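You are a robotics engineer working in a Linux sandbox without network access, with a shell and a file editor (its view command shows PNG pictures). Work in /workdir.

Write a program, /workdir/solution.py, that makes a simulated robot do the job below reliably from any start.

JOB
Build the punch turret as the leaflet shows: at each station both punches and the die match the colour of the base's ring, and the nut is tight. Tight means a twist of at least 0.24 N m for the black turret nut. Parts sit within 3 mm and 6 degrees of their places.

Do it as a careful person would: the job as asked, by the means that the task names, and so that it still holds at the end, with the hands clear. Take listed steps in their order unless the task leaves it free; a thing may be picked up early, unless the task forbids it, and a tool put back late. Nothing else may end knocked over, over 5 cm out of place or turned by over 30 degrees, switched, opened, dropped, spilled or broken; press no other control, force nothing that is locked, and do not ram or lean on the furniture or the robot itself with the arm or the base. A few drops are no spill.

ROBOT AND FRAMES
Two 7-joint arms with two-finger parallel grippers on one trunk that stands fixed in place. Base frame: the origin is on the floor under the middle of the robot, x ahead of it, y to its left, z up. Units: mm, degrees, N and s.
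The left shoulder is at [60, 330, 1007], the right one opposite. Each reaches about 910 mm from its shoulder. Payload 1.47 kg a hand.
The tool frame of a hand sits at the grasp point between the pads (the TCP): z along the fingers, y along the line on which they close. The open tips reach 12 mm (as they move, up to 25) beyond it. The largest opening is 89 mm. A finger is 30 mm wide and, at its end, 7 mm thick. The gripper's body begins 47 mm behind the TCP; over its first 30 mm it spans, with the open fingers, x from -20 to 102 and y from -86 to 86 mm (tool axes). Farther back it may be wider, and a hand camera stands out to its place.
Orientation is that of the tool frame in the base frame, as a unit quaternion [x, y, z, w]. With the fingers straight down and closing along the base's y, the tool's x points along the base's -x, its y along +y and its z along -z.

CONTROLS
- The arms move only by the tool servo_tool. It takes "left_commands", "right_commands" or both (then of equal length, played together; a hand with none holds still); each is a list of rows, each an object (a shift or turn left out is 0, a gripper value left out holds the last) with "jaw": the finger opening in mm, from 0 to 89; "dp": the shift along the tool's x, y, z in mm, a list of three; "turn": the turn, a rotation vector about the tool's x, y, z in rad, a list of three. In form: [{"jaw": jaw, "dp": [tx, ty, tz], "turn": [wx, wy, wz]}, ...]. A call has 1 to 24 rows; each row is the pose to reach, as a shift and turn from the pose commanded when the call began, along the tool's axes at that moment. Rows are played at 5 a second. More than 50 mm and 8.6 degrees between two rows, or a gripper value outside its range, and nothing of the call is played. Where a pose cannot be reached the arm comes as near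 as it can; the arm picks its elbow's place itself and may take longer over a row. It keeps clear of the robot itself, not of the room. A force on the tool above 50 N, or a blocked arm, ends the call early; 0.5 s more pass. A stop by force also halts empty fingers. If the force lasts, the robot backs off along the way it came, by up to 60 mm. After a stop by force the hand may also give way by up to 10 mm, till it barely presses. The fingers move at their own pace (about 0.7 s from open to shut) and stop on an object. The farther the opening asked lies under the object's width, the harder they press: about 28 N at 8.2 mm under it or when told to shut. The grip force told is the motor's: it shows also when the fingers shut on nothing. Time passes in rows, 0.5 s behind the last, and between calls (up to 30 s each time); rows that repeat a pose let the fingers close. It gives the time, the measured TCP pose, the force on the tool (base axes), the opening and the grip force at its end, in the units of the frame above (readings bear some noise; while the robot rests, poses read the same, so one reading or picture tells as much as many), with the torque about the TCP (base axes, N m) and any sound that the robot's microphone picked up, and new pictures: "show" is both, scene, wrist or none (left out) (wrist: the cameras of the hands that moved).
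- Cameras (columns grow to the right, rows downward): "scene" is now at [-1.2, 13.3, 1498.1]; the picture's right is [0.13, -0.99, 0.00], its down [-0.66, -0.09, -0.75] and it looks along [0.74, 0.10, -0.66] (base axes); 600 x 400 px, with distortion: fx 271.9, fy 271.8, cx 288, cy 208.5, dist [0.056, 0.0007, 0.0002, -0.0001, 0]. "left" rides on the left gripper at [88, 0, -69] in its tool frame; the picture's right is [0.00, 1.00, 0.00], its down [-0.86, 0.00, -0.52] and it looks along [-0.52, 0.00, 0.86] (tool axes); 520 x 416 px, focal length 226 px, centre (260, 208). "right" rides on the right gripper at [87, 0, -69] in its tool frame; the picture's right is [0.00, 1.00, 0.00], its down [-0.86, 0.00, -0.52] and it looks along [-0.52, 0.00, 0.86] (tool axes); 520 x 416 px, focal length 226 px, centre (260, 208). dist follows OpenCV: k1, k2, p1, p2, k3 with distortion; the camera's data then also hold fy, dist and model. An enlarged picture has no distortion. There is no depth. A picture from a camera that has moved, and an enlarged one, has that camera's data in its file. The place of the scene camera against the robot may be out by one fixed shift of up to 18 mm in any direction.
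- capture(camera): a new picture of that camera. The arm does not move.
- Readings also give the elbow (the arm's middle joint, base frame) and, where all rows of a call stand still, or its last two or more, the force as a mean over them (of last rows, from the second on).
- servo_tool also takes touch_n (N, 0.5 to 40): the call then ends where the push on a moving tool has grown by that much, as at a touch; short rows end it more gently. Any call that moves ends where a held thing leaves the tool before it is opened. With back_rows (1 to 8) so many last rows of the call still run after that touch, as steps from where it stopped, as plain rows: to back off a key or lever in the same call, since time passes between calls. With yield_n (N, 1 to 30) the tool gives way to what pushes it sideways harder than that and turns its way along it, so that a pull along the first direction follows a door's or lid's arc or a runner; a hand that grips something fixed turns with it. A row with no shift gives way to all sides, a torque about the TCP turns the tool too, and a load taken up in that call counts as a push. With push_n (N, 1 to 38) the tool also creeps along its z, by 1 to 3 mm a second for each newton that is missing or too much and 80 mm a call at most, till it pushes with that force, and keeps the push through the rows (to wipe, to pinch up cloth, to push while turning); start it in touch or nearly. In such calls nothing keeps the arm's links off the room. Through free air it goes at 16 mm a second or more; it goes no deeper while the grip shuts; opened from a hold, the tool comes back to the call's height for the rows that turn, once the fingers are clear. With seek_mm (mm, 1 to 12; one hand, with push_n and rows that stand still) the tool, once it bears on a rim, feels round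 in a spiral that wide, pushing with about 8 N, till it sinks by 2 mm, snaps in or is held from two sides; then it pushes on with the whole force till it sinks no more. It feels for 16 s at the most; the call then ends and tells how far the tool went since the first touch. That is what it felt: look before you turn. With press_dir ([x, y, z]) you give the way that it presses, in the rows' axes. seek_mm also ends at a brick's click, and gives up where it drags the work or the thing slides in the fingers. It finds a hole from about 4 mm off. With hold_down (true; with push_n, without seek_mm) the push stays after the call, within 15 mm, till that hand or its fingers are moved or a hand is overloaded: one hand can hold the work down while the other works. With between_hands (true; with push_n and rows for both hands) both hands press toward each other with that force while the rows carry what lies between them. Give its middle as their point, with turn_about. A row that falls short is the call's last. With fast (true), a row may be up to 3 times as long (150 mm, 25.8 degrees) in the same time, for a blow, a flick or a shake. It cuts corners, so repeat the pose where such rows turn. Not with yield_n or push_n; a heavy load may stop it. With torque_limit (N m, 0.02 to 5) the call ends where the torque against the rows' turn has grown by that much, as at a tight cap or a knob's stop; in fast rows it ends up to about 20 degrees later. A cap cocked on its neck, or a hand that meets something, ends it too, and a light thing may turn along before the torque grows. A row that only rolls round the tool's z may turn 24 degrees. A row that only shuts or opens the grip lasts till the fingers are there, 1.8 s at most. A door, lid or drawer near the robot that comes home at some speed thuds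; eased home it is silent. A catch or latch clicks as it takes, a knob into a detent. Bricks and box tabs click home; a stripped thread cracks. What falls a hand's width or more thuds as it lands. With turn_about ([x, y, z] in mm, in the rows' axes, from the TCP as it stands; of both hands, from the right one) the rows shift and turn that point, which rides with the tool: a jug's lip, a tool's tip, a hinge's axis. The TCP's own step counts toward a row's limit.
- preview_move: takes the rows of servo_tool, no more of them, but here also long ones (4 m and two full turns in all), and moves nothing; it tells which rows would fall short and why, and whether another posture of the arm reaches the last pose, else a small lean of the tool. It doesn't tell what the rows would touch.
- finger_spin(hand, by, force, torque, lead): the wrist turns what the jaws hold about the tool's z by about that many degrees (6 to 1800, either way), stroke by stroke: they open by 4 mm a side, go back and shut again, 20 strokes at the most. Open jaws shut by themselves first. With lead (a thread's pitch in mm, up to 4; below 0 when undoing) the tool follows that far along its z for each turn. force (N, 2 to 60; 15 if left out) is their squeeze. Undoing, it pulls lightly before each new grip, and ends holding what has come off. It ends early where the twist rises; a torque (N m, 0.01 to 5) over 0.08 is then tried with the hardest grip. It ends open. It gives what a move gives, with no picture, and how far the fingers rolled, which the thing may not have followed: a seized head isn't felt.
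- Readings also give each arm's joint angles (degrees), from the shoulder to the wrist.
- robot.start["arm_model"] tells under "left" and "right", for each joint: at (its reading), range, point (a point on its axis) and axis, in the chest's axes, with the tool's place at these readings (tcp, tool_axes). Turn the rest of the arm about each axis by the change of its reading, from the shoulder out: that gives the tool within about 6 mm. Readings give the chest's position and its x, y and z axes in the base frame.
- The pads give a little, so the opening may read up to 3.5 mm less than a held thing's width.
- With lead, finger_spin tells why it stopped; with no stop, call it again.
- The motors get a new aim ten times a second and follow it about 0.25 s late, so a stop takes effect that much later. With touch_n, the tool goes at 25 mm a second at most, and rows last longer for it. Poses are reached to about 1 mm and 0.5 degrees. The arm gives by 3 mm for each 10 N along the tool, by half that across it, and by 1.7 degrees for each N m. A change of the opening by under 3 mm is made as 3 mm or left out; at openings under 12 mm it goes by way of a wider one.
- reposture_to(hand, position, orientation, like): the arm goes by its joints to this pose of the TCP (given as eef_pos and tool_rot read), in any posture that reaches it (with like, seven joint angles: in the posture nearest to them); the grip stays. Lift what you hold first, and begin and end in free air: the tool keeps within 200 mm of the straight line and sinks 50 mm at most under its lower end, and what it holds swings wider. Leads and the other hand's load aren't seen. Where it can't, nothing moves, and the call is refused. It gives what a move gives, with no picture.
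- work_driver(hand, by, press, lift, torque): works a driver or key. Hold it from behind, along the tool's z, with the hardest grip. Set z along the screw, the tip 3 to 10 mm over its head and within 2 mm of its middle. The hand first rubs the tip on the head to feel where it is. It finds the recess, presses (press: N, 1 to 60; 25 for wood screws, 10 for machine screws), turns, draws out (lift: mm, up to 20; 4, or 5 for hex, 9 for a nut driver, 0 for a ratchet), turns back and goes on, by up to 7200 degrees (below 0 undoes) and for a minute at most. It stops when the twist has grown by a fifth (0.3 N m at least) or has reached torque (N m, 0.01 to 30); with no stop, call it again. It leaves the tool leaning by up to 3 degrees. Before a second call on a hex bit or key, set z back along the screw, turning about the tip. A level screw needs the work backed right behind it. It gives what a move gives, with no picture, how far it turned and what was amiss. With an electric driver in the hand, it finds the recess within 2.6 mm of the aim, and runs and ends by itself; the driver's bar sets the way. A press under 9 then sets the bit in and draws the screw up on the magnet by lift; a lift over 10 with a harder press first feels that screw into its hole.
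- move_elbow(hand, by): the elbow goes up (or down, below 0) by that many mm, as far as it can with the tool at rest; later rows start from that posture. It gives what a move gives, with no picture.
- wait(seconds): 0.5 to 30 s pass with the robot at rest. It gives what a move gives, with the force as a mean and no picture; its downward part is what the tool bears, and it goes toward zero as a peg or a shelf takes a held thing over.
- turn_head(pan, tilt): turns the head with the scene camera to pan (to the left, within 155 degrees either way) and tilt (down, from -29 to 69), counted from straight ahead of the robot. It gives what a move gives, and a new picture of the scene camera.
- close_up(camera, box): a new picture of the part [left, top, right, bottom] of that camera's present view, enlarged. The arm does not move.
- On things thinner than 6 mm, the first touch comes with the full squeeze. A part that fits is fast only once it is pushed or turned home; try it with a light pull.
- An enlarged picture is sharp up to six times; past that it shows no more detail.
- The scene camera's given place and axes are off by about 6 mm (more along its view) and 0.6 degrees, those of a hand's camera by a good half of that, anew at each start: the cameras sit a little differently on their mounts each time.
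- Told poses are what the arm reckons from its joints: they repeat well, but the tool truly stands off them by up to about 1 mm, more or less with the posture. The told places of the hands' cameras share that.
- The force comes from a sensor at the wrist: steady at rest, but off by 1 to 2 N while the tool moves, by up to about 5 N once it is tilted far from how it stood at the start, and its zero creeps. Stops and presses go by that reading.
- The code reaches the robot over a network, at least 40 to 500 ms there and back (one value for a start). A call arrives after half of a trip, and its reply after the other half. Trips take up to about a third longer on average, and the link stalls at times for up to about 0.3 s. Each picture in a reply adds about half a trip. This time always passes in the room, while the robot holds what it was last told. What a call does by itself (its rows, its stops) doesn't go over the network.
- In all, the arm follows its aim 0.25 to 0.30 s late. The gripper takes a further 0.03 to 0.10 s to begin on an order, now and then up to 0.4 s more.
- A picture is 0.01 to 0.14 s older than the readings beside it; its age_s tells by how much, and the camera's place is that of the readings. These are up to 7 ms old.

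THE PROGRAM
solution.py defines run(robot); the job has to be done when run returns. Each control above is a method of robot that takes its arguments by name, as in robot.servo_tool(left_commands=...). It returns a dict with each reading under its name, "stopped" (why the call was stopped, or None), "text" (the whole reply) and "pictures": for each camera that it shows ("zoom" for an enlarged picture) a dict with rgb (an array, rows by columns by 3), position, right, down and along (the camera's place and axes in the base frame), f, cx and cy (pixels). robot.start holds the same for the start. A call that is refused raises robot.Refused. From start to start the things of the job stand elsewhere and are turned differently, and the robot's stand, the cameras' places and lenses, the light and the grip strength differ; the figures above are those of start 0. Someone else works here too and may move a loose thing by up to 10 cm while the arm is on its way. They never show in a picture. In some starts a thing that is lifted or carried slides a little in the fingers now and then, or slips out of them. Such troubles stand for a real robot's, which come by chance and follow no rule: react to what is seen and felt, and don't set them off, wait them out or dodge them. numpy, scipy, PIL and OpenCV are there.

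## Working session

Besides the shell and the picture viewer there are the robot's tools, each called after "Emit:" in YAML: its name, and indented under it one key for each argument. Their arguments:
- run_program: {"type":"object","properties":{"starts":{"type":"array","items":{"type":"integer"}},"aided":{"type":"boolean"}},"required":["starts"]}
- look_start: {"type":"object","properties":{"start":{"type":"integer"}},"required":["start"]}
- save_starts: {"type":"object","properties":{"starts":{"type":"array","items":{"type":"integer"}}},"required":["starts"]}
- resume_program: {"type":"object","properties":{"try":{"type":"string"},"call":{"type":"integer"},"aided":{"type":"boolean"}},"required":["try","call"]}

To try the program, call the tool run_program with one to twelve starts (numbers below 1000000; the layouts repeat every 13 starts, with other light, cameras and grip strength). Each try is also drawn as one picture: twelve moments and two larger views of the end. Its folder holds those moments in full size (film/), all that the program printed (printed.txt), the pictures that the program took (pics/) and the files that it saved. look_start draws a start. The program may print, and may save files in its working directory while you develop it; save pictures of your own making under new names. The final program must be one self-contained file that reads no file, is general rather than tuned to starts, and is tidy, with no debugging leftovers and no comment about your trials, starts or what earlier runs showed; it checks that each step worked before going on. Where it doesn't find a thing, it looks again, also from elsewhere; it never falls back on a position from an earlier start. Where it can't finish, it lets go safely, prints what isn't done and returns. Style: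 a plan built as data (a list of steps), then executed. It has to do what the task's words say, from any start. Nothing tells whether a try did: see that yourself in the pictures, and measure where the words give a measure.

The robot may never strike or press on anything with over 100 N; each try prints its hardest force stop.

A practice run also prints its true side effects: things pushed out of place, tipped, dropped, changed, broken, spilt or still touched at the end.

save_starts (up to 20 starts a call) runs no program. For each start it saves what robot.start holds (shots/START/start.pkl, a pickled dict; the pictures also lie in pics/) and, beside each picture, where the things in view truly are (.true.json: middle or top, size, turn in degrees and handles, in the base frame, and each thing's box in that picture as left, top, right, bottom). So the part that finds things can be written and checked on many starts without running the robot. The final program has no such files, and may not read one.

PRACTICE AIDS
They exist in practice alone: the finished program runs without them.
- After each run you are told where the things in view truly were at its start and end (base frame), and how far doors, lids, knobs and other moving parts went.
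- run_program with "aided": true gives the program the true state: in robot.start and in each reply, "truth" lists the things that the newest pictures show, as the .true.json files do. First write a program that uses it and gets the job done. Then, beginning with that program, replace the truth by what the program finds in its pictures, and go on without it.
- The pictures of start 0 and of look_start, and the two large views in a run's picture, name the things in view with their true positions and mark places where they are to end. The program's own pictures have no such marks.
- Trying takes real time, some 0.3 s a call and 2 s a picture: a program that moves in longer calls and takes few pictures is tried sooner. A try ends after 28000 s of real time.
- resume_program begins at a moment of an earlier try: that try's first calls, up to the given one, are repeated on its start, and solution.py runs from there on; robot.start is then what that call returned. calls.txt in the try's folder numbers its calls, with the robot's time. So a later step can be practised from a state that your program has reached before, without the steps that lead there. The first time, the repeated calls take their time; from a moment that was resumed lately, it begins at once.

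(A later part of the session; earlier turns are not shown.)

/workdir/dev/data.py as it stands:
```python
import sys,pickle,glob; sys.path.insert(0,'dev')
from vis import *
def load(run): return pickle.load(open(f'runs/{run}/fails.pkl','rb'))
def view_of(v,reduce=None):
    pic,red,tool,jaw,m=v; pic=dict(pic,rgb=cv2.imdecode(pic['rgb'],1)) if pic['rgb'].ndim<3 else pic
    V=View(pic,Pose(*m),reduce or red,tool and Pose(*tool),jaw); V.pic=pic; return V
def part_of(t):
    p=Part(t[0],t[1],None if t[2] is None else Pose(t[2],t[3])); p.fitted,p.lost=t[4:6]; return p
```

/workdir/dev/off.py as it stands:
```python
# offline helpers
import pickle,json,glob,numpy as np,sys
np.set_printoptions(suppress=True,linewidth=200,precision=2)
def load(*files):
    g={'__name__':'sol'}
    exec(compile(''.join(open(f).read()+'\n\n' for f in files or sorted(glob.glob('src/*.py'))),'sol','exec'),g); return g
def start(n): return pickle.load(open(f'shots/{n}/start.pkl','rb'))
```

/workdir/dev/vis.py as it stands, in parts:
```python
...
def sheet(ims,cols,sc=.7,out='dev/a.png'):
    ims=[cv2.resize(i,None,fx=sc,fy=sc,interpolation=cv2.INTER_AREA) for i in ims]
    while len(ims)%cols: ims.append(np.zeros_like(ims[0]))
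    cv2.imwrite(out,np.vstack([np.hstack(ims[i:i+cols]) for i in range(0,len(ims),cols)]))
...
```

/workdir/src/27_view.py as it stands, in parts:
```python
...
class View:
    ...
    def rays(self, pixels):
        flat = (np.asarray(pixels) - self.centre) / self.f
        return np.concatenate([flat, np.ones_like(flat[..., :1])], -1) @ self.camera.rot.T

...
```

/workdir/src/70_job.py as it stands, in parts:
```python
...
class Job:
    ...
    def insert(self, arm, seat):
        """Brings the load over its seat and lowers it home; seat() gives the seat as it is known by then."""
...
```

```bash
cd /workdir; cut -c1-260 runs/025_start1/log.txt | head -40; cut -c1-260 runs/025_start1/moves.txt | head -30
```

```text
== 13 fit the die at the far left #367 t0 real2
  [0] #372 red die 0.98  d [-0.9  1.9  3.7] lean0.7  err[ 0.5 -0.2  3.8] tilt0
  [1] #375 red die 0.97  d [ 0.4 -0.7 -0.8] lean0.7  err[ 0.8 -1.   3. ] tilt0
  grip left w30.1 h-60 c7.3 [ 44  32  -1 110 -37 -26  26]
   OFF #381 left dt2.5 way74 off55 [ 27. -22. -24.  80. -10.  90.  -0.] -> [ -10.   48.    8.   48.   49.  111. -110.] got [  7.  -7. -11.  99.  41.  72. -74.] at [ 640.  191. 1060.] stopped (left hand): the held thing left the tool; the commanded pose is now 
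   #381 reposture_to [ 574.7  232.7 1201.1] F [3.0, -1.4, -2.6] w 0.0 stopped (left hand): the held thing left the tool; the commanded pose  
SETBACK #381 t493 the red die slipped out of the left hand
  [2] hunt red die [(0.87, [590.0, 219.0, 904.0], 89), (0.87, [589.0, 218.0, 904.0], 90), (0.75, [589.0, 219.0, 901.0], 87)] [([588.0, 221.0, 905.0], 90), ([542.0, 67.0, 992.0], 0)]
  [3] hunt red die [(1.0, [588.0, 220.0, 906.0], 89), (0.91, [589.0, 219.0, 908.0], 89), (0.54, [583.0, 213.0, 907.0], 87)] [([588.0, 221.0, 905.0], 90), ([542.0, 67.0, 992.0], 0)]
  [4] #394 red die 0.99  d [-0.8  1.1  2.3] lean89.8  err[-0.4 -0.2  3.5] tilt90
  [5] #397 red die 1.00  d [-2.3  2.7  0.7] lean90.5  err[-1.8  1.5  1.7] tilt90
  [6] #400 red die 0.98  d [-0.3  0.2 -0.8] lean91.6  err[-2.1  1.7  0.6] tilt90
SETBACK #405 t528 the hand did not close on the red die
  [7] #413 red die 0.24 NO d [ 13.6 -14.5  -2.9] lean86.5  err[ 4.4 -0.  -1.3] tilt90
SETBACK #413 t542 the red die is not where it was
  [8] hunt red die [(1.0, [598.0, 207.0, 903.0], 90), (0.9, [599.0, 206.0, 901.0], 90), (0.58, [532.0, 146.0, 905.0], 79)] [([596.0, 209.0, 905.0], 90), ([542.0, 67.0, 992.0], 0)]
  [9] hunt red die [(1.0, [598.0, 208.0, 905.0], 90), (1.0, [598.0, 207.0, 905.0], 90), (1.0, [598.0, 208.0, 905.0], 90)] [([596.0, 209.0, 905.0], 90), ([542.0, 67.0, 992.0], 0)]
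  [10] #427 red die 1.00  d [-0.1  0.1  1.4] lean89.9  err[ 1.6 -1.3  1.2] tilt90
  [11] #431 red die 1.00  d [ 1.2  3.1 -0.7] lean90.4  err[2.2 1.9 1.4] tilt90
  [12] #434 red die 0.97  d [-0.2  0.2 -1. ] lean90.8  err[2.  2.  0.3] tilt90
  grip left w28.8 h-106 c9.4 [-3 24  2 95 30 72 61]
   OFF #438 left dt1.3 way0 off14 [-3. 24.  2. 94. 29. 75. 62.] -> [-8. 21.  7. 80. 27. 89. 70.] got [-3. 24.  2. 94. 29. 75. 62.] at [ 604.  233. 1048.] stopped (left hand): the held thing left the tool; the commanded pose is now the measured one | stopped (l
   #438 reposture_to [604.1 232.6 936.9] F [1.0, -0.5, 0.0] w 0.0 stopped (left hand): the held thing left the tool; the commanded pose  
SETBACK #438 t578 the red die slipped out of the left hand
#369 left dt2.5 way29 off0 [-22. -33.  -2. 118.   3.  70.  -9.] -> [ -1. -27.  21. 107.  -0.  70.  20.] got [ -1. -27.  21. 107.  -0.  70.  20.] at [ 460.  165. 1237.] None | 
#370 left dt3.5 way93 off2 [ -1. -27.  21. 107.  -0.  70.  20.] -> [ 40.  22.   1. 117. -45. -24.  32.] got [ 38.  22.   3. 117. -44. -23.  31.] at [ 483. -191.  986.] None | 
#379 left dt2.5 way57 off1 [ 41.  30.   1. 110. -40. -23.  28.] -> [ 35.   4. -12.  95. -25.  33.  14.] got [ 34.   4. -11.  95. -26.  34.  14.] at [ 674.   96. 1216.] None | 
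#380 left dt1.9 way56 off2 [ 34.   4. -11.  95. -26.  34.  14.] -> [ 29. -22. -25.  80. -11.  90.  -0.] got [ 27. -22. -24.  80. -10.  90.  -0.] at [ 460.  396. 1357.] None | 
#381 left dt2.5 way74 off55 [ 27. -22. -24.  80. -10.  90.  -0.] -> [ -10.   48.    8.   48.   49.  111. -110.] got [  7.  -7. -11.  99.  41.  72. -74.] at [ 640.  191. 1060.] stopped (left hand): the held thing left the tool; the commanded pose is now the mea
#386 left dt2.3 way70 off1 [  7.  -5. -12.  90.  40.  78. -70.] -> [ 12. -30.  -0. 148.  -0.  28.  -0.] got [ 11. -31.   0. 148.   0.  28.  -0.] at [ 492.  245. 1040.] None | 
#389 left dt2.2 way4 off1 [ 11. -30.   0. 148.   0.  28.  -0.] -> [ 12. -28.  -0. 144.  -0.  29.  -0.] got [ 11. -28.   0. 144.   0.  30.  -0.] at [ 504.  238. 1054.] None | 
#392 left dt3.8 way110 off2 [ 11. -28.   0. 144.   0.  30.  -0.] -> [ -16.  -17.   -3.  141.   66.   57. -110.] got [ -14.  -18.   -5.  141.   66.   56. -110.] at [ 506.  325. 1017.] None | 
#395 left dt6.6 way240 off2 [ -14.  -18.   -5.  141.   66.   56. -110.] -> [ 15. -10.  -6. 131.  16.  30. 130.] got [ 13. -10.  -4. 131.  17.  30. 130.] at [ 571.  233. 1013.] None | 
#409 left dt1.6 way8 off0 [ 15.  -7.  -6. 137.  28.  21. 118.] -> [ 13. -15.  -4. 137.  21.  29. 125.] got [ 12. -15.  -4. 137.  21.  29. 125.] at [ 547.  240. 1013.] None | 
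#410 left dt2.9 way95 off2 [ 12. -15.  -4. 137.  21.  29. 125.] -> [  7.   1.  -5. 114. -64. -12.  31.] got [  5.   1.  -3. 114. -63. -12.  30.] at [ 684.  194. 1182.] None | 
#411 left dt2.6 way93 off1 [  5.   1.  -3. 114. -63. -12.  30.] -> [   2.   17.   -6.   91. -149.  -54.  -63.] got [   2.   17.   -7.   91. -148.  -54.  -64.] at [ 570.  239. 1012.] None | 
#417 left dt1.1 way7 off2 [   4.   17.   -8.   83. -150.  -60.  -58.] -> [   6.   14.  -11.   79. -152.  -67.  -55.] got [   4.   14.   -9.   79. -152.  -67.  -55.] at [ 550.  242. 1107.] None | 
#418 left dt2.3 way74 off3 [   4.   14.   -9.   79. -152.  -67.  -55.] -> [  8.  -7.  -5. 112. -76. -20. -27.] got [  6.  -7.  -2. 112. -78. -20. -25.] at [ 625.  147. 1272.] None | 
#419 left dt2.4 way78 off0 [  6.  -7.  -2. 112. -78. -20. -25.] -> [ 12. -29.  -0. 146.  -0.  27.  -0.] got [ 12. -29.  -0. 147.   0.  27.   0.] at [ 500.  241. 1040.] None | 
#422 left dt2.1 way4 off1 [ 12. -29.  -0. 146.  -0.  27.   0.] -> [ 13. -26.  -0. 142.  -0.  29.  -0.] got [ 13. -26.   0. 142.   0.  28.  -0.] at [ 513.  228. 1052.] None | 
#425 left dt3.4 way92 off3 [ 13. -26.   0. 142.   0.  28.  -0.] -> [ -8. -30.   1. 157. -89. -17.  78.] got [ -7. -30.  -0. 156. -92. -17.  80.] at [ 467.  238. 1016.] None | 
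#428 left dt2.9 way59 off1 [ -7. -30.  -0. 156. -91. -16.  79.] -> [ -5.  -5.   1. 121. -32.  34.  73.] got [ -4.  -4.   0. 121. -32.  34.  74.] at [ 619.  409. 1053.] None | 
#429 left dt2.8 way60 off0 [ -4.  -4.   0. 121. -32.  34.  74.] -> [-3. 21.  3. 86. 28. 84. 68.] got [-3. 20.  2. 86. 28. 84. 67.] at [ 603.  229. 1011.] None | 
#438 left dt1.3 way0 off14 [-3. 24.  2. 94. 29. 75. 62.] -> [-8. 21.  7. 80. 27. 89. 70.] got [-3. 24.  2. 94. 29. 75. 62.] at [ 604.  233. 1048.] stopped (left hand): the held thing left the tool; the commanded pose is now the measured one | stopped (left han
#442 left dt2.3 way74 off1 [-4. 22.  2. 89. 29. 80. 65.] -> [-24. -33.  -1. 118.   4.  71. -10.] got [-23. -33.  -1. 118.   3.  71.  -9.] at [ 420.  480. 1197.] None | 
```

```bash
cd /workdir; for r in 014_start0 015_start0 017_start0; do echo "== $r"; grep -n -i -B3 -A2 "left the tool\|slip" runs/$r/printed.txt | cut -c1-220 | head -40; done; for r in 017_start1 017_start2 017_start3; do echo == $r; tail -5 runs/$r/printed.txt | cut -c1-250; done
```

```text
== 014_start0
39-    ~~~~~~~~~~^^^^^^^^^^^^^^^
40-  File "solution.py", line 401, in swing
41-    raise Setback(f'the {self.side} arm was stopped: {self.stopped}')
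42:<run_path>.Setback: the right arm was stopped: stopped (right hand): the held thing left the tool; the commanded pose is now the measured one
== 015_start0
107-   at [ 651.7 -293.  1004.8] [  -6   17   -7  100   57   68 -108] F [ 0.2 -0.1  0.3] T [-0.02  0.02  0.03] w 41.6  []
108-   grip [ 651.7 -293.1 1004.7] [  -6   17   -7  101   57   68 -108] F [ 0.2 -0.1  0.3] T [-0.04 -0.02  0.01] w 24.4  []
109-   lifted [ 651.7 -293.2 1069.6] [  -7   14   -7   95   54   74 -101] F [ 0.2  0.1 -1.9] T [-0.03  0.02  0.03] w 24.4  []
110:SETBACK the right arm was stopped: stopped (right hand): the held thing left the tool; the commanded pose is now the measured one [ 594.7 -252.8 1216.7] 0.0 time: 651.8
111-left_eef_pos: [420.0, 478.2, 1202.5]
112-left_tool_rot: [0.967, 0.125, 0.22, -0.031]
--
132-    ~~~~~~~~~~^^^^^
133-  File "solution.py", line 401, in swing
134-    raise Setback(f'the {self.side} arm was stopped: {self.stopped}')
135:<run_path>.Setback: the right arm was stopped: stopped (right hand): the held thing left the tool; the commanded pose is now the measured one
== 017_start0
53-green die right 3 tilt 60 pick [  3.8 -10.    9.8] [ 54.  15.  -1. 141.  79. -52. -28.] place [  2.4 110.   13. ] [  16.   37.    4.   73.   59.   81. -108.]
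54-   at [ 499.1 -138.7  930.8] [ 96  20 -44 142  82 -40 -24] F [0.1 0.4 0. ] T [-0.03  0.   -0.05] w 45.1  []
55-   grip [ 499.1 -138.8  930.6] [ 96  20 -44 142  82 -40 -24] F [0.4 0.4 0.3] T [-0.03  0.03 -0.04] w 29.2  []
56:   lifted [ 499.5 -138.4  976. ] [ 97  12 -45 138  91 -44 -40] F [ 0.2  0.6 -0.1] T [-0.04  0.   -0.08] w 0.0 stopped in row 4 (right hand): the held thing left the tool; []
57-   staged [ 628.4   27.5 1057.2] [  11   42    5   60   56   88 -103] F [ 0.4  0.  -0.6] T [0.06 0.06 0.06] w 0.0  []
58-SLID green die tool [-149.  -136.7   -5.3] base [-101.4 -120.7 -126.6] tilt 0 214.6 0.0
== 017_start1
   staged [ 481.3   23.7 1216.2] [ 39 -20   1 127   2  13  -1] F [-0.4 -1.  -2.9] T [ 0.14 -0.1   0.08] w 24.8  []
   hover [ 515.    53.2 1190.2] [ 38 -11   2 123   1   8  -1] F [-0.5 -0.8 -2.8] T [ 0.12 -0.1   0.04] w 24.8  []
   down 115.6 of 115 [ 514.    54.6 1110.3] [ 39  -6   1 132   2  -5  -2] F [-1.5  2.6 -1.5] T [ 0.21 -0.06  0.11] w 24.8  []
   open [ 515.3   52.4 1109.5] [ 41  -6   0 132   3  -6  -3] F [-0.4 -0.7 -0.4] T [ 0.09 -0.07  0.03] w 33.1  []
   truth ([524.0, 65.0, 1050.0], [1002.0, 1099.0], 3, -47.0) [525.5  62.2 890. ]
== 017_start2
   down 26.6 of 11 [453.9  21.4 979.1] [ 27   0   3 150 -34 -33  19] F [ 0.5 -0.3 -1.2] T [-0.04  0.08  0.07] w 18.8 stopped in row 4 (right hand): the force on the tool changed []
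   down 13.9 of 11 [453.6  22.2 966.3] [ 27   3   3 151 -30 -36  15] F [-0.1 -1.6  3.4] T [-0.07  0.11  0.12] w 18.8  []
   open [453.5  22.2 966.3] [ 27   3   3 151 -30 -36  15] F [ 0.7 -0.4  0.9] T [-0.05  0.12  0.11] w 26.4  []
   truth ([465.0, 31.0, 949.0], [904.0, 994.0], 0, -68.0) [464.2  31.5 890. ]
FAILED ValueError('min() iterable argument is empty') [554, 487, 501]
== 017_start3
   at [ 560.  -200.4  959.8] [ 42  32   2 108 -15 -20  10] F [0.1 0.1 0.3] T [ 0.03  0.05 -0.02] w 34.8  []
   grip [ 560.1 -200.4  959.9] [ 42  32   2 108 -15 -20  10] F [-0.1  0.   0.2] T [0.01 0.   0.  ] w 18.8  []
   lifted [ 559.8 -200.2 1005.3] [ 38  27   6 107 -17 -14  11] F [ 0.   0.  -1.7] T [ 0.    0.02 -0.02] w 18.8  []
SETBACK the left arm cannot reach [ 675.  156. 1010.] [ 559.8 -200.2 1005.3] 18.8 179.8
FAILED Setback('the left arm cannot reach [ 675.  156. 1010.]') [554, 487, 522, 375]
```

View /workdir/runs/026_start2/film.png

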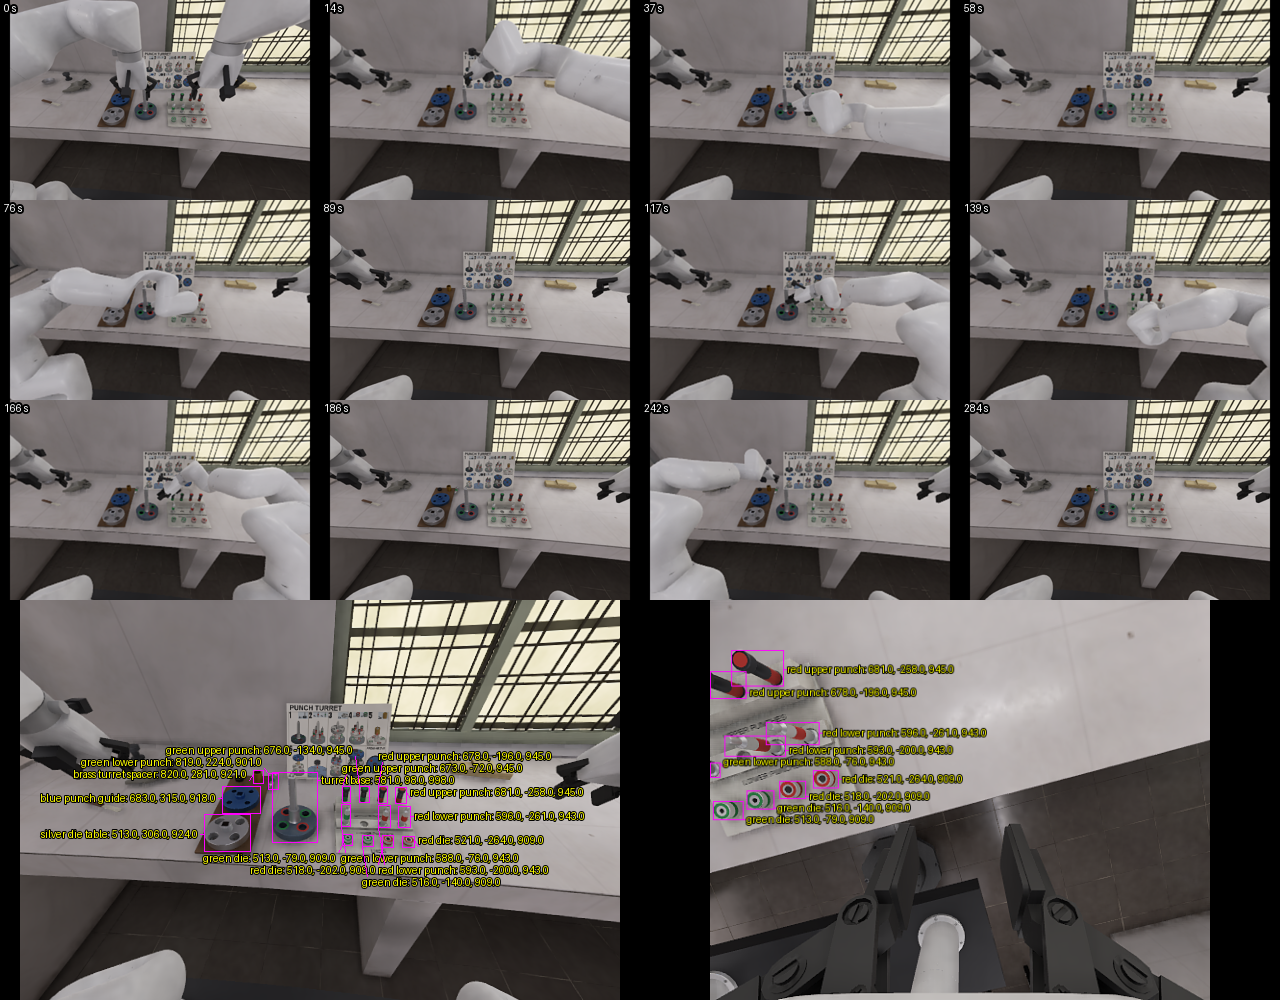

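```bash
cd /workdir; ls shots | tr '\n' ' '; ls shots/2 shots/2/pics; python3 -c "
import json,glob
f=glob.glob('shots/2/pics/*scene.true.json')[0]; d=json.load(open(f)); print(type(d)); T=d if isinstance(d,list) else d.get('things',d)
for t in T: print(str(t)[:260])
"; cat dev/vis.py | head -60
```

```text
0 1 10 11 12 2 3 4 5 6 7 8 9 shots/2:
pics
start.pkl

shots/2/pics:
000_left.json
000_left.png
000_left.true.json
000_right.json
000_right.png
000_right.true.json
000_scene.json
000_scene.png
000_scene.true.json
<class 'dict'>
{'name': 'turret base', 'centre': [585.0, 110.0, 998.0], 'size': [152.0, 152.0, 216.0], 'yaw': -87.0, 'tilt': 0, 'foot_top_z': [890.0, 1106.0], 'box': [249, 179, 294, 240]}
{'name': 'silver die table', 'centre': [513.0, 306.0, 924.0], 'size': [136.0, 136.0, 49.0], 'yaw': -87.0, 'tilt': 0, 'foot_top_z': [900.0, 949.0], 'box': [184, 214, 230, 251]}
{'name': 'blue punch guide', 'centre': [683.0, 315.0, 918.0], 'size': [136.0, 136.0, 36.0], 'yaw': -87.0, 'tilt': 0, 'foot_top_z': [900.0, 936.0], 'box': [202, 186, 240, 213]}
{'name': 'brass turret spacer', 'centre': [820.0, 281.0, 921.0], 'size': [35.0, 35.0, 42.0], 'yaw': -87.0, 'tilt': 0, 'foot_top_z': [900.0, 942.0]}
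{'name': 'green lower punch', 'centre': [588.0, -76.0, 943.0], 'size': [25.0, 25.0, 90.0], 'yaw': -88.0, 'tilt': 0, 'foot_top_z': [898.0, 988.0], 'box': [321, 204, 330, 226]}
{'name': 'green die', 'centre': [513.0, -79.0, 909.0], 'size': [29.0, 29.0, 22.0], 'yaw': -88.0, 'tilt': 0, 'foot_top_z': [898.0, 920.0], 'box': [322, 234, 332, 245]}
{'name': 'green upper punch', 'centre': [673.0, -72.0, 945.0], 'size': [25.0, 25.0, 95.0], 'yaw': -88.0, 'tilt': 0, 'foot_top_z': [898.0, 993.0], 'box': [322, 186, 330, 202]}
{'name': 'red lower punch', 'centre': [593.0, -200.0, 943.0], 'size': [25.0, 25.0, 90.0], 'yaw': -88.0, 'tilt': 0, 'foot_top_z': [898.0, 988.0], 'box': [358, 205, 370, 227]}
{'name': 'red die', 'centre': [518.0, -202.0, 909.0], 'size': [29.0, 29.0, 22.0], 'yaw': -88.0, 'tilt': 0, 'foot_top_z': [898.0, 920.0], 'box': [362, 235, 373, 247]}
{'name': 'red upper punch', 'centre': [678.0, -196.0, 945.0], 'size': [25.0, 25.0, 95.0], 'yaw': -88.0, 'tilt': 0, 'foot_top_z': [898.0, 993.0], 'box': [357, 186, 365, 203]}
{'name': 'green lower punch', 'centre': [591.0, -138.0, 943.0], 'size': [25.0, 25.0, 90.0], 'yaw': -88.0, 'tilt': 0, 'foot_top_z': [898.0, 988.0], 'box': [340, 205, 350, 226]}
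{'name': 'green die', 'centre': [516.0, -140.0, 909.0], 'size': [29.0, 29.0, 22.0], 'yaw': -88.0, 'tilt': 0, 'foot_top_z': [898.0, 920.0], 'box': [342, 235, 353, 246]}
{'name': 'green upper punch', 'centre': [676.0, -134.0, 945.0], 'size': [25.0, 25.0, 95.0], 'yaw': -88.0, 'tilt': 0, 'foot_top_z': [898.0, 993.0], 'box': [339, 186, 349, 202]}
{'name': 'red lower punch', 'centre': [596.0, -261.0, 943.0], 'size': [25.0, 25.0, 90.0], 'yaw': -88.0, 'tilt': 0, 'foot_top_z': [898.0, 988.0], 'box': [378, 206, 390, 227]}
{'name': 'red die', 'centre': [521.0, -264.0, 909.0], 'size': [29.0, 29.0, 22.0], 'yaw': -88.0, 'tilt': 0, 'foot_top_z': [898.0, 920.0], 'box': [382, 236, 394, 247]}
{'name': 'red upper punch', 'centre': [681.0, -258.0, 945.0], 'size': [25.0, 25.0, 95.0], 'yaw': -88.0, 'tilt': 0, 'foot_top_z': [898.0, 993.0], 'box': [375, 187, 386, 203]}
import sys; sys.path.insert(0,'dev')
from off import *
import cv2
G=load(); globals().update(G)
NAMES={'turret base':'base','silver die table':'die table','blue punch guide':'guide','brass turret spacer':'spacer'}
def conv(T):
    out=[]
    for t in T or []:
        n=t['name']; k,c=(NAMES[n],None) if n in NAMES else ('nut',None) if 'nut' in n else (n.split(' ',1)[1],n.split()[0])
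        if k in('base','die table','guide','spacer','nut','die','lower punch','upper punch'):
            p=Part(k,c,None); p.pose=Pose(np.array(t['centre'])-UP*p.height/2,turn(UP*(t['yaw']+90))); p.t=t; out.append(p)
    return out
def pic(e):
    p,R=e['told']; return dict(rgb=e['pic']['rgb'],position=p,right=R[:,0],down=R[:,1],along=R[:,2],f=e['f'],cx=e['middle'][0]+.5,cy=e['middle'][1]+.5)
def view(e,mount,point,fine=0.28):
    d=(np.array(point)-e['told'][0])@e['told'][1][:,2]; v=View(pic(e),mount,max(1,fine*e['f']/d),Pose(*e['tool']),e['width']); v.rgb=e['pic']['rgb']; return v
def draw(v,parts,others,text='',W=520,H=416):
    im=cv2.resize(v.rgb[...,::-1],(W,H)).copy(); s=W/v.size[0]
    m=cv2.resize(v.free,(W,H),interpolation=cv2.INTER_NEAREST); cs,_=cv2.findContours(m,cv2.RETR_LIST,cv2.CHAIN_APPROX_SIMPLE); cv2.drawContours(im,cs,-1,(255,0,255),1)
    P,pl,w,f=v.measure(parts,others,.9)
    if len(P):
        miss=(pl*(P-v.camera.p)).sum(1); g=max(.3,.6*v.pixel_size(parts[0].middle))
        for u,ok in zip((v.project(P)+.5)*s-.5,f&(abs(miss)<2*g)): cv2.circle(im,(int(u[0]*8),int(u[1]*8)),10,(0,255,255) if ok else (255,60,0),-1,cv2.LINE_AA,3)
    cv2.putText(im,text,(4,14),0,.5,(0,0,0),3); cv2.putText(im,text,(4,14),0,.5,(255,255,255),1); return im
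def sheet(ims,cols,sc=.7,out='dev/a.png'):
    ims=[cv2.resize(i,None,fx=sc,fy=sc,interpolation=cv2.INTER_AREA) for i in ims]
    while len(ims)%cols: ims.append(np.zeros_like(ims[0]))
    cv2.imwrite(out,np.vstack([np.hstack(ims[i:i+cols]) for i in range(0,len(ims),cols)]))
def kind(e): return e['parts'][e['idx']][0] if e['idx'] is not None else None
def calib(L,side):
    mount=Pose([0,0,0]); V=[]; base=None
    E=[e for e in L if e['side']==side and kind(e)=='lower punch' and e['tag'] in('wide','done')]
    for e in E:
        T=conv(e['truth']); b=[p for p in T if p.kind=='base'][0]; base=base or b
        v=view(e,mount,base.pose(UP*28)); V.append(v); oth=[p for p in T if p is not b]
        if len(V)==1:
            s,d=v.best_shift([base],oth,20); mount.p=mount.p-v.camera.rot.T@d
        m=align([base],V,oth,[.3,.3,.01,.001,.001,1],4,[6,6,6,.5,.5,.5])
    return mount,base,m
```

```bash
cd /workdir; cat > dev/f1.py <<'E'
import sys; sys.path.insert(0,'dev')
from data import *
import json
from PIL import Image
for r in ['026_start2']:
    ims=[cv2.imread(f) for f in sorted(glob.glob(f'runs/{r}/pics/0*_zoom.png'))[:4]]
    print([i.shape for i in ims])
    sheet(ims,2,.8)
E
python3 dev/f1.py; cat dev/off.py; cat dev/sim.py; ls dev
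```

```text
[(396, 600, 3), (396, 600, 3), (396, 600, 3), (396, 600, 3)]
# offline helpers
import pickle,json,glob,numpy as np,sys
np.set_printoptions(suppress=True,linewidth=200,precision=2)
def load(*files):
    g={'__name__':'sol'}
    exec(compile(''.join(open(f).read()+'\n\n' for f in files or sorted(glob.glob('src/*.py'))),'sol','exec'),g); return g
def start(n): return pickle.load(open(f'shots/{n}/start.pkl','rb'))
# kinematic dry run with perfect perception
import sys; sys.path.insert(0,'dev')
from vis import *
import time
class Refused(Exception): pass
class Fake:
    Refused=Refused
    def __init__(s,n):
        s.start=start(n); s.st={}; s.n=0; s.warn=[]; s.zs=[]
        for side in('left','right'):
            k=Kinematics(s.start,side); q=np.radians(s.start[side+'_joint angles']); p,R,_,_=k.forward(q); s.st[side]=[k,q,Pose(p,R),88.8]
    def reply(s,stopped=None):
        r={'stopped':stopped,'text':''}; s.n+=1
        for side,(k,q,P,w) in s.st.items(): r.update({side+'_eef_pos':P.p,side+'_tool_rot':Rot.from_matrix(P.rot).as_quat(),side+'_joint angles':np.degrees(q),side+'_contact_force':[0,0,0],side+'_gripper_width':w})
        return r
    def wait(s,seconds): return s.reply()
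    def finger_spin(s,**k): s.job.bench.plate('nut').pose.p[2]=1096; return s.reply('torque')
    def reposture_to(s,hand,position,like,orientation):
        s.st[hand][1]=np.radians(like); s.st[hand][2]=Pose(position,Rot.from_quat(orientation).as_matrix()); s.sw+=1; s.job.arms[hand=='right'].load and s.zs.append(int(position[2]-890)); return s.reply()
    def servo_tool(s,**k):
        side='left' if 'left_commands' in k else 'right'; S=s.st[side]; P0=S[2]
        for r in k[side+'_commands']:
            if 'jaw' in r: S[3]=r['jaw'] or s.width
            if 'dp' in r:
                S[2]=P0*Pose(r['dp'],turn(np.degrees(r['turn']))); q=S[1].copy()
                for it in range(30):
                    p,Rm,pts,ax=S[0].forward(q); e=np.r_[(S[2].p-p)/200,np.radians(turn_of(S[2].rot@Rm.T))]; J=np.vstack([np.cross(ax,p-pts).T/200,ax.T]); q=np.clip(q+J.T@np.linalg.solve(J@J.T+1e-3*np.eye(6),e),S[0].low,S[0].high)
                    if length(e)<1e-3: break
                if length(e)>.005: s.warn.append('unreachable')
                if length(q-S[1])>.7: s.warn.append(f'jump {length(q-S[1]):.1f}')
                S[1]=q
        return s.reply()
def setup(n):
    R=Fake(n); R.sw=0; job=Job(R); R.job=job; B=job.bench; L=job.lookout
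    T={}
    for f in glob.glob(f'shots/{n}/pics/*.true.json'):
        for t in json.load(open(f))['things']: T[tuple(t['centre'])]=t
    T=conv(T.values()); tb=[q for q in T if q.kind=='die table'][0]
    for k,d in(('guide',[170,0,0]),('spacer',[305,-40,0])):
        if not any(q.kind==k for q in T): T.append(Part(k,None,Pose(tb.pose(d),tb.pose.rot)))
    sp=[q for q in T if q.kind=='spacer'][0]; T.append(Part('nut',None,Pose(sp.pose([0,80,0]))))
    for p in B.parts:
        q=[q for q in T if (q.kind,q.colour)==(p.kind,p.colour)]
        if not q: print('missing',p); return None,None
        T.remove(q[0]); p.pose=Pose([*q[0].pose.p[:2],890+HANDLING[p.kind].stock],q[0].pose.rot)
    B.lay_out_fixtures(); job.colours=['red','green','red','green']
    for a in job.arms: a.look=lambda *a,**k:None; a.note(R.reply()); a.aim=a.pose
    B.match=lambda *a,**k:True
    def search(p): p.lost=False; p.pose=R.rest or p.pose
    L.search=search; R.rest=None; sa=job.set_aside
    def set_aside(arm,rest=None): sa(arm,rest); R.rest=rest; R.info.append('relay')
    job.set_aside=set_aside; g=job.grip
    def grip(part,pick): R.width=pick.width; R.info.append(f'{pick.arm.side[0]} t{(part.pose*pick.hold).inverse().lean-180:.0f} h{bearing((part.pose*pick.hold).axis):.0f} c{pick.cost:.1f}'); return g(part,pick)
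    job.grip=grip; sl=job.seat_load
    def seat_load(arm,h,drop,entry): R.info.append(f'h{bearing(arm.pose.axis):.0f} d{drop:.0f}'); return sl(arm,h,drop,entry)
    job.seat_load=seat_load
    def lower(arm,h): arm.shift(UP*(h+(3 if not HANDLING[arm.load.kind].fall else 0)-arm.load.pose.p[2])); return 0
    job.lower=lower
    return R,job
def dry(R,job,steps,show=True):
    for st in steps:
        if st.action in(Job.calibrate,Job.survey,Job.read_rings): continue
        R.info=[]; R.warn=[]; R.zs=[]; R.sw=0; t=time.time(); ok=attempt(job,st.action,*st.arguments)
        if show or not ok or R.warn or 'relay' in R.info or len(R.zs)>1 and max(R.zs[:-1])>R.zs[-1]+45 and 'table' not in st.title and 'guide' not in st.title: print(f'{st.title[-28:]:28}','' if ok else 'FAIL',R.info,set(R.warn) or '',R.sw,R.zs,f'{time.time()-t:.0f}s')
        if not ok: return False
    return True
if __name__=='__main__':
    for n in map(int,sys.argv[2:]):
        R,job=setup(n)
        if R: job.withdraw(); print('start',n,job.bench.base.pose.p,job.bench.base.pose.yaw); dry(R,job,PLAN,sys.argv[1]=='v')
_r.py
a.png
aided_job.py
b.png
ba.py
c.png
data.py
ed.py
f1.py
grid.py
ik.py
ims.py
kin.py
lay.py
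lf.py
lib0.py
lib1.py
lib2.py
m0.png
m1.png
m1.py
m2.py
meas.py
mk.sh
mont.py
mounts.pkl
o0
o1
o1.txt
o2.txt
off.py
plan0.py
plan1.py
plan2.py
plan3.py
res.py
s1.py
s2.py
s3.py
s4.py
showlog.py
sim.py
spy.py
survey.py
t1.py
t2.py
t3.py
t_ik.py
v1.py
vis.py
x1.py
```

View /workdir/dev/a.png

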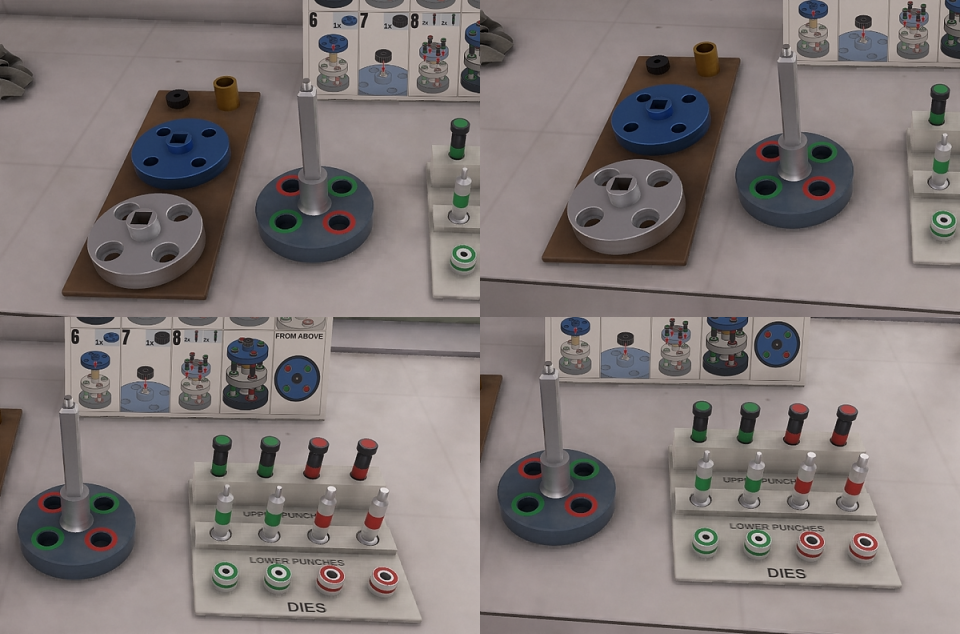

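```bash
cd /workdir; python3 dev/ims.py 026_start2 16 17 18 19 21 23; cat dev/ims.py
```

```text
import sys,pickle,cv2,numpy as np
I=pickle.load(open(f'runs/{sys.argv[1]}/ims.pkl','rb')); ims=[cv2.imdecode(I[int(i)],1) for i in sys.argv[2:]]; cols=min(4,len(ims))
while len(ims)%cols: ims.append(np.zeros_like(ims[0]))
cv2.imwrite('dev/a.png',np.vstack([np.hstack(ims[i:i+cols]) for i in range(0,len(ims),cols)]))
```

View /workdir/dev/a.png

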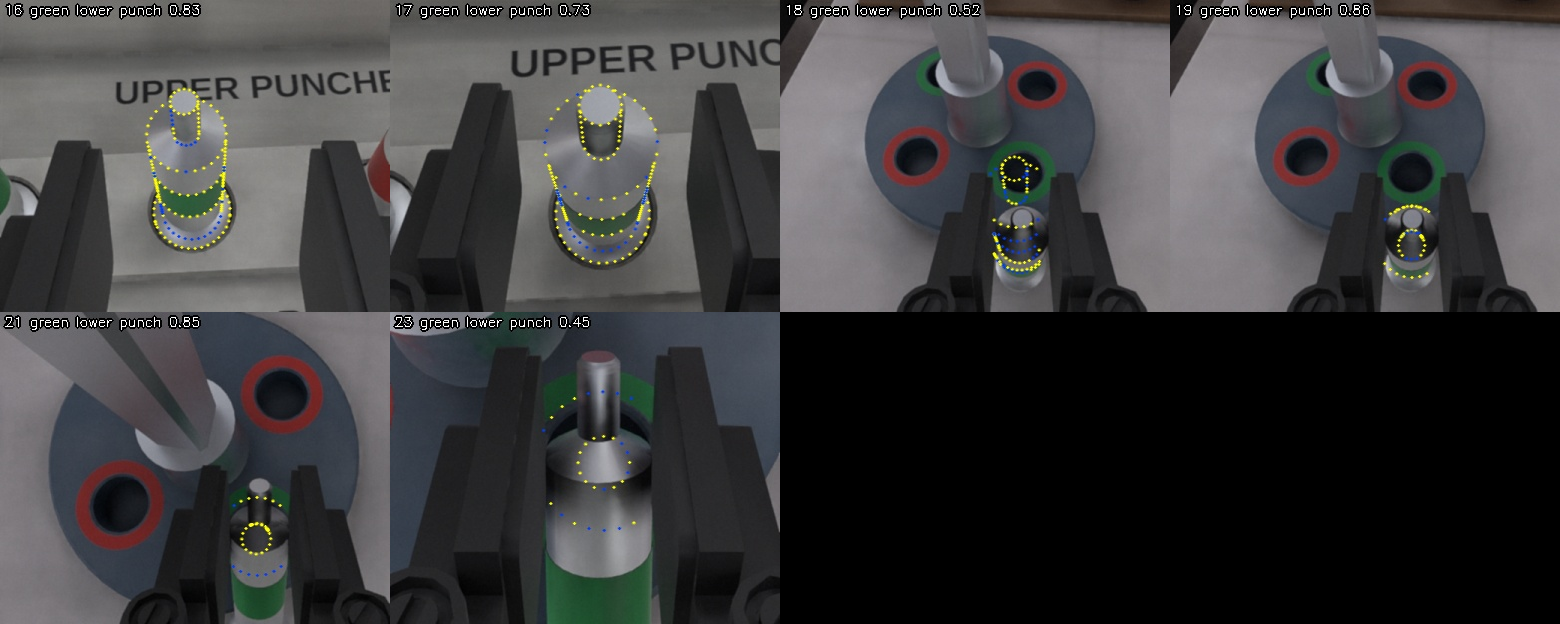

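```bash
cd /workdir; python3 - <<'E'
import cv2,numpy as np,json
ims=[]
for r in ['026_start2','026_start0']:
    im=cv2.imread(f'runs/{r}/pics/004_scene.png'); print(json.load(open(f'runs/{r}/pics/004_scene.json')))
    x0,y0=(250,90) if r[-1]=='2' else (270,90)
    c=cv2.resize(im[y0:y0+110,x0:x0+140],None,fx=5,fy=5,interpolation=cv2.INTER_CUBIC); ims.append(c)
cv2.imwrite('dev/a.png',np.hstack(ims))
E
```

```text
{'position': [-0.2, 7.6, 1498.8], 'right': [0.0747, -0.9972, 0.0], 'down': [-0.657, -0.0492, -0.7523], 'along': [0.7502, 0.0562, -0.6588], 'f': 241.6, 'cx': 288.0, 'cy': 208.5, 'fy': 241.5, 'dist': [0.056, 0.0007, 0.0002, -0.0001, 0], 'model': 'radial', 'age_s': 0.094}
{'position': [-1.2, 13.3, 1498.1], 'right': [0.131, -0.9914, 0.0], 'down': [-0.6587, -0.087, -0.7473], 'along': [0.7409, 0.0979, -0.6644], 'f': 271.9, 'cx': 288.0, 'cy': 208.5, 'fy': 271.8, 'dist': [0.056, 0.0007, 0.0002, -0.0001, 0], 'model': 'radial', 'age_s': 0.039}
```

View /workdir/dev/a.png

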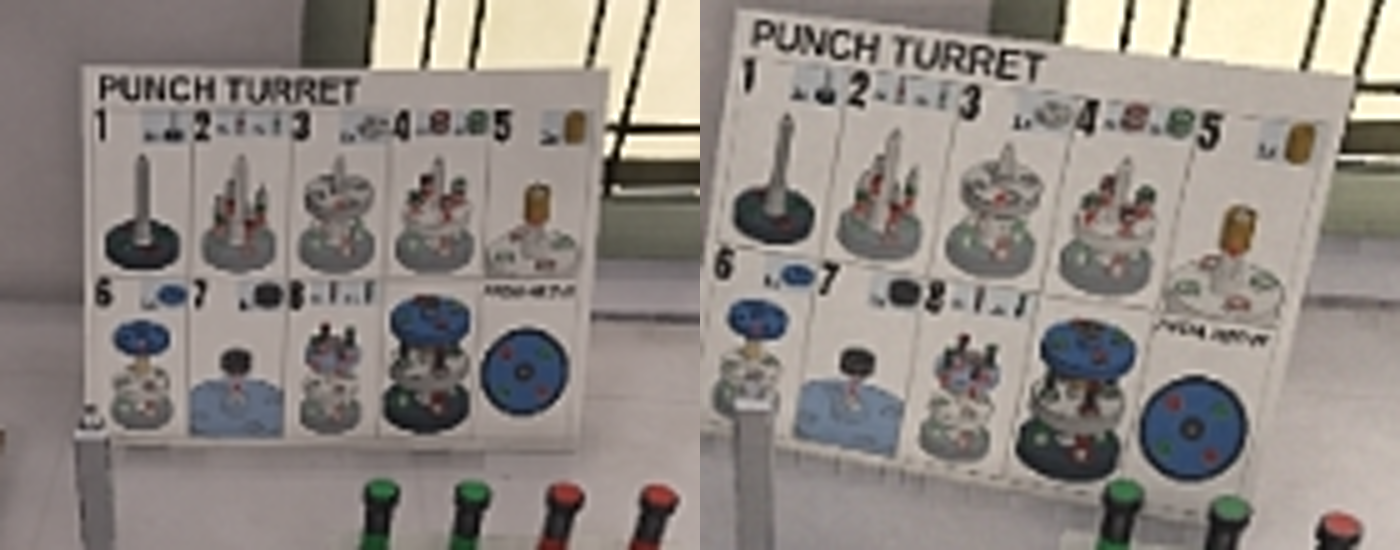

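```bash
cd /workdir; python3 - <<'E'
import numpy as np,json,cv2
for r,o,C in [('026_start2',(250,90),[(80,67),(609,71),(578,450),(88,447)]),('026_start0',(270,90),[(38,8),(657,73),(540,522),(-25,437)])]:
    c=json.load(open(f'runs/{r}/pics/004_scene.json')); R=np.array([c['right'],c['down'],c['along']]).T; P=np.array(c['position'])
    px=np.array(C)/5+o; K=np.array([[c['f'],0,c['cx']],[0,c['f'],c['cy']],[0,0,1]]); u=cv2.undistortPoints(px[:,None],K,np.array(c['dist']))[:,0]; rays=np.c_[u,np.ones(4)]@R.T
    at=lambda i,z:P+rays[i]*(z-P[2])/rays[i][2]
    print('bottom',at(2,890).round(),at(3,890).round(),np.linalg.norm(at(2,890)-at(3,890)))
    for z in(1100,1130,1160,1190): print(z,at(1,z).round(),at(0,z).round(),np.linalg.norm(at(0,z)-at(1,z)).round())
E
```

```text
bottom [ 908. -266.  890.] [881. 164. 890.] 430.9196833683516
1100 [1240. -302. 1100.] [1222.  207. 1100.] 509.0
1130 [1146. -279. 1130.] [1130.  192. 1130.] 471.0
1160 [1053. -255. 1160.] [1038.  177. 1160.] 432.0
1190 [ 960. -232. 1190.] [ 946.  162. 1190.] 394.0
bottom [ 794. -204.  890.] [844. 215. 890.] 421.732813077803
1100 [1080. -273. 1100.] [1167.  212. 1100.] 492.0
1130 [ 999. -251. 1130.] [1079.  197. 1130.] 455.0
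1160 [ 917. -230. 1160.] [ 991.  182. 1160.] 418.0
1190 [ 836. -208. 1190.] [ 903.  167. 1190.] 381.0
```

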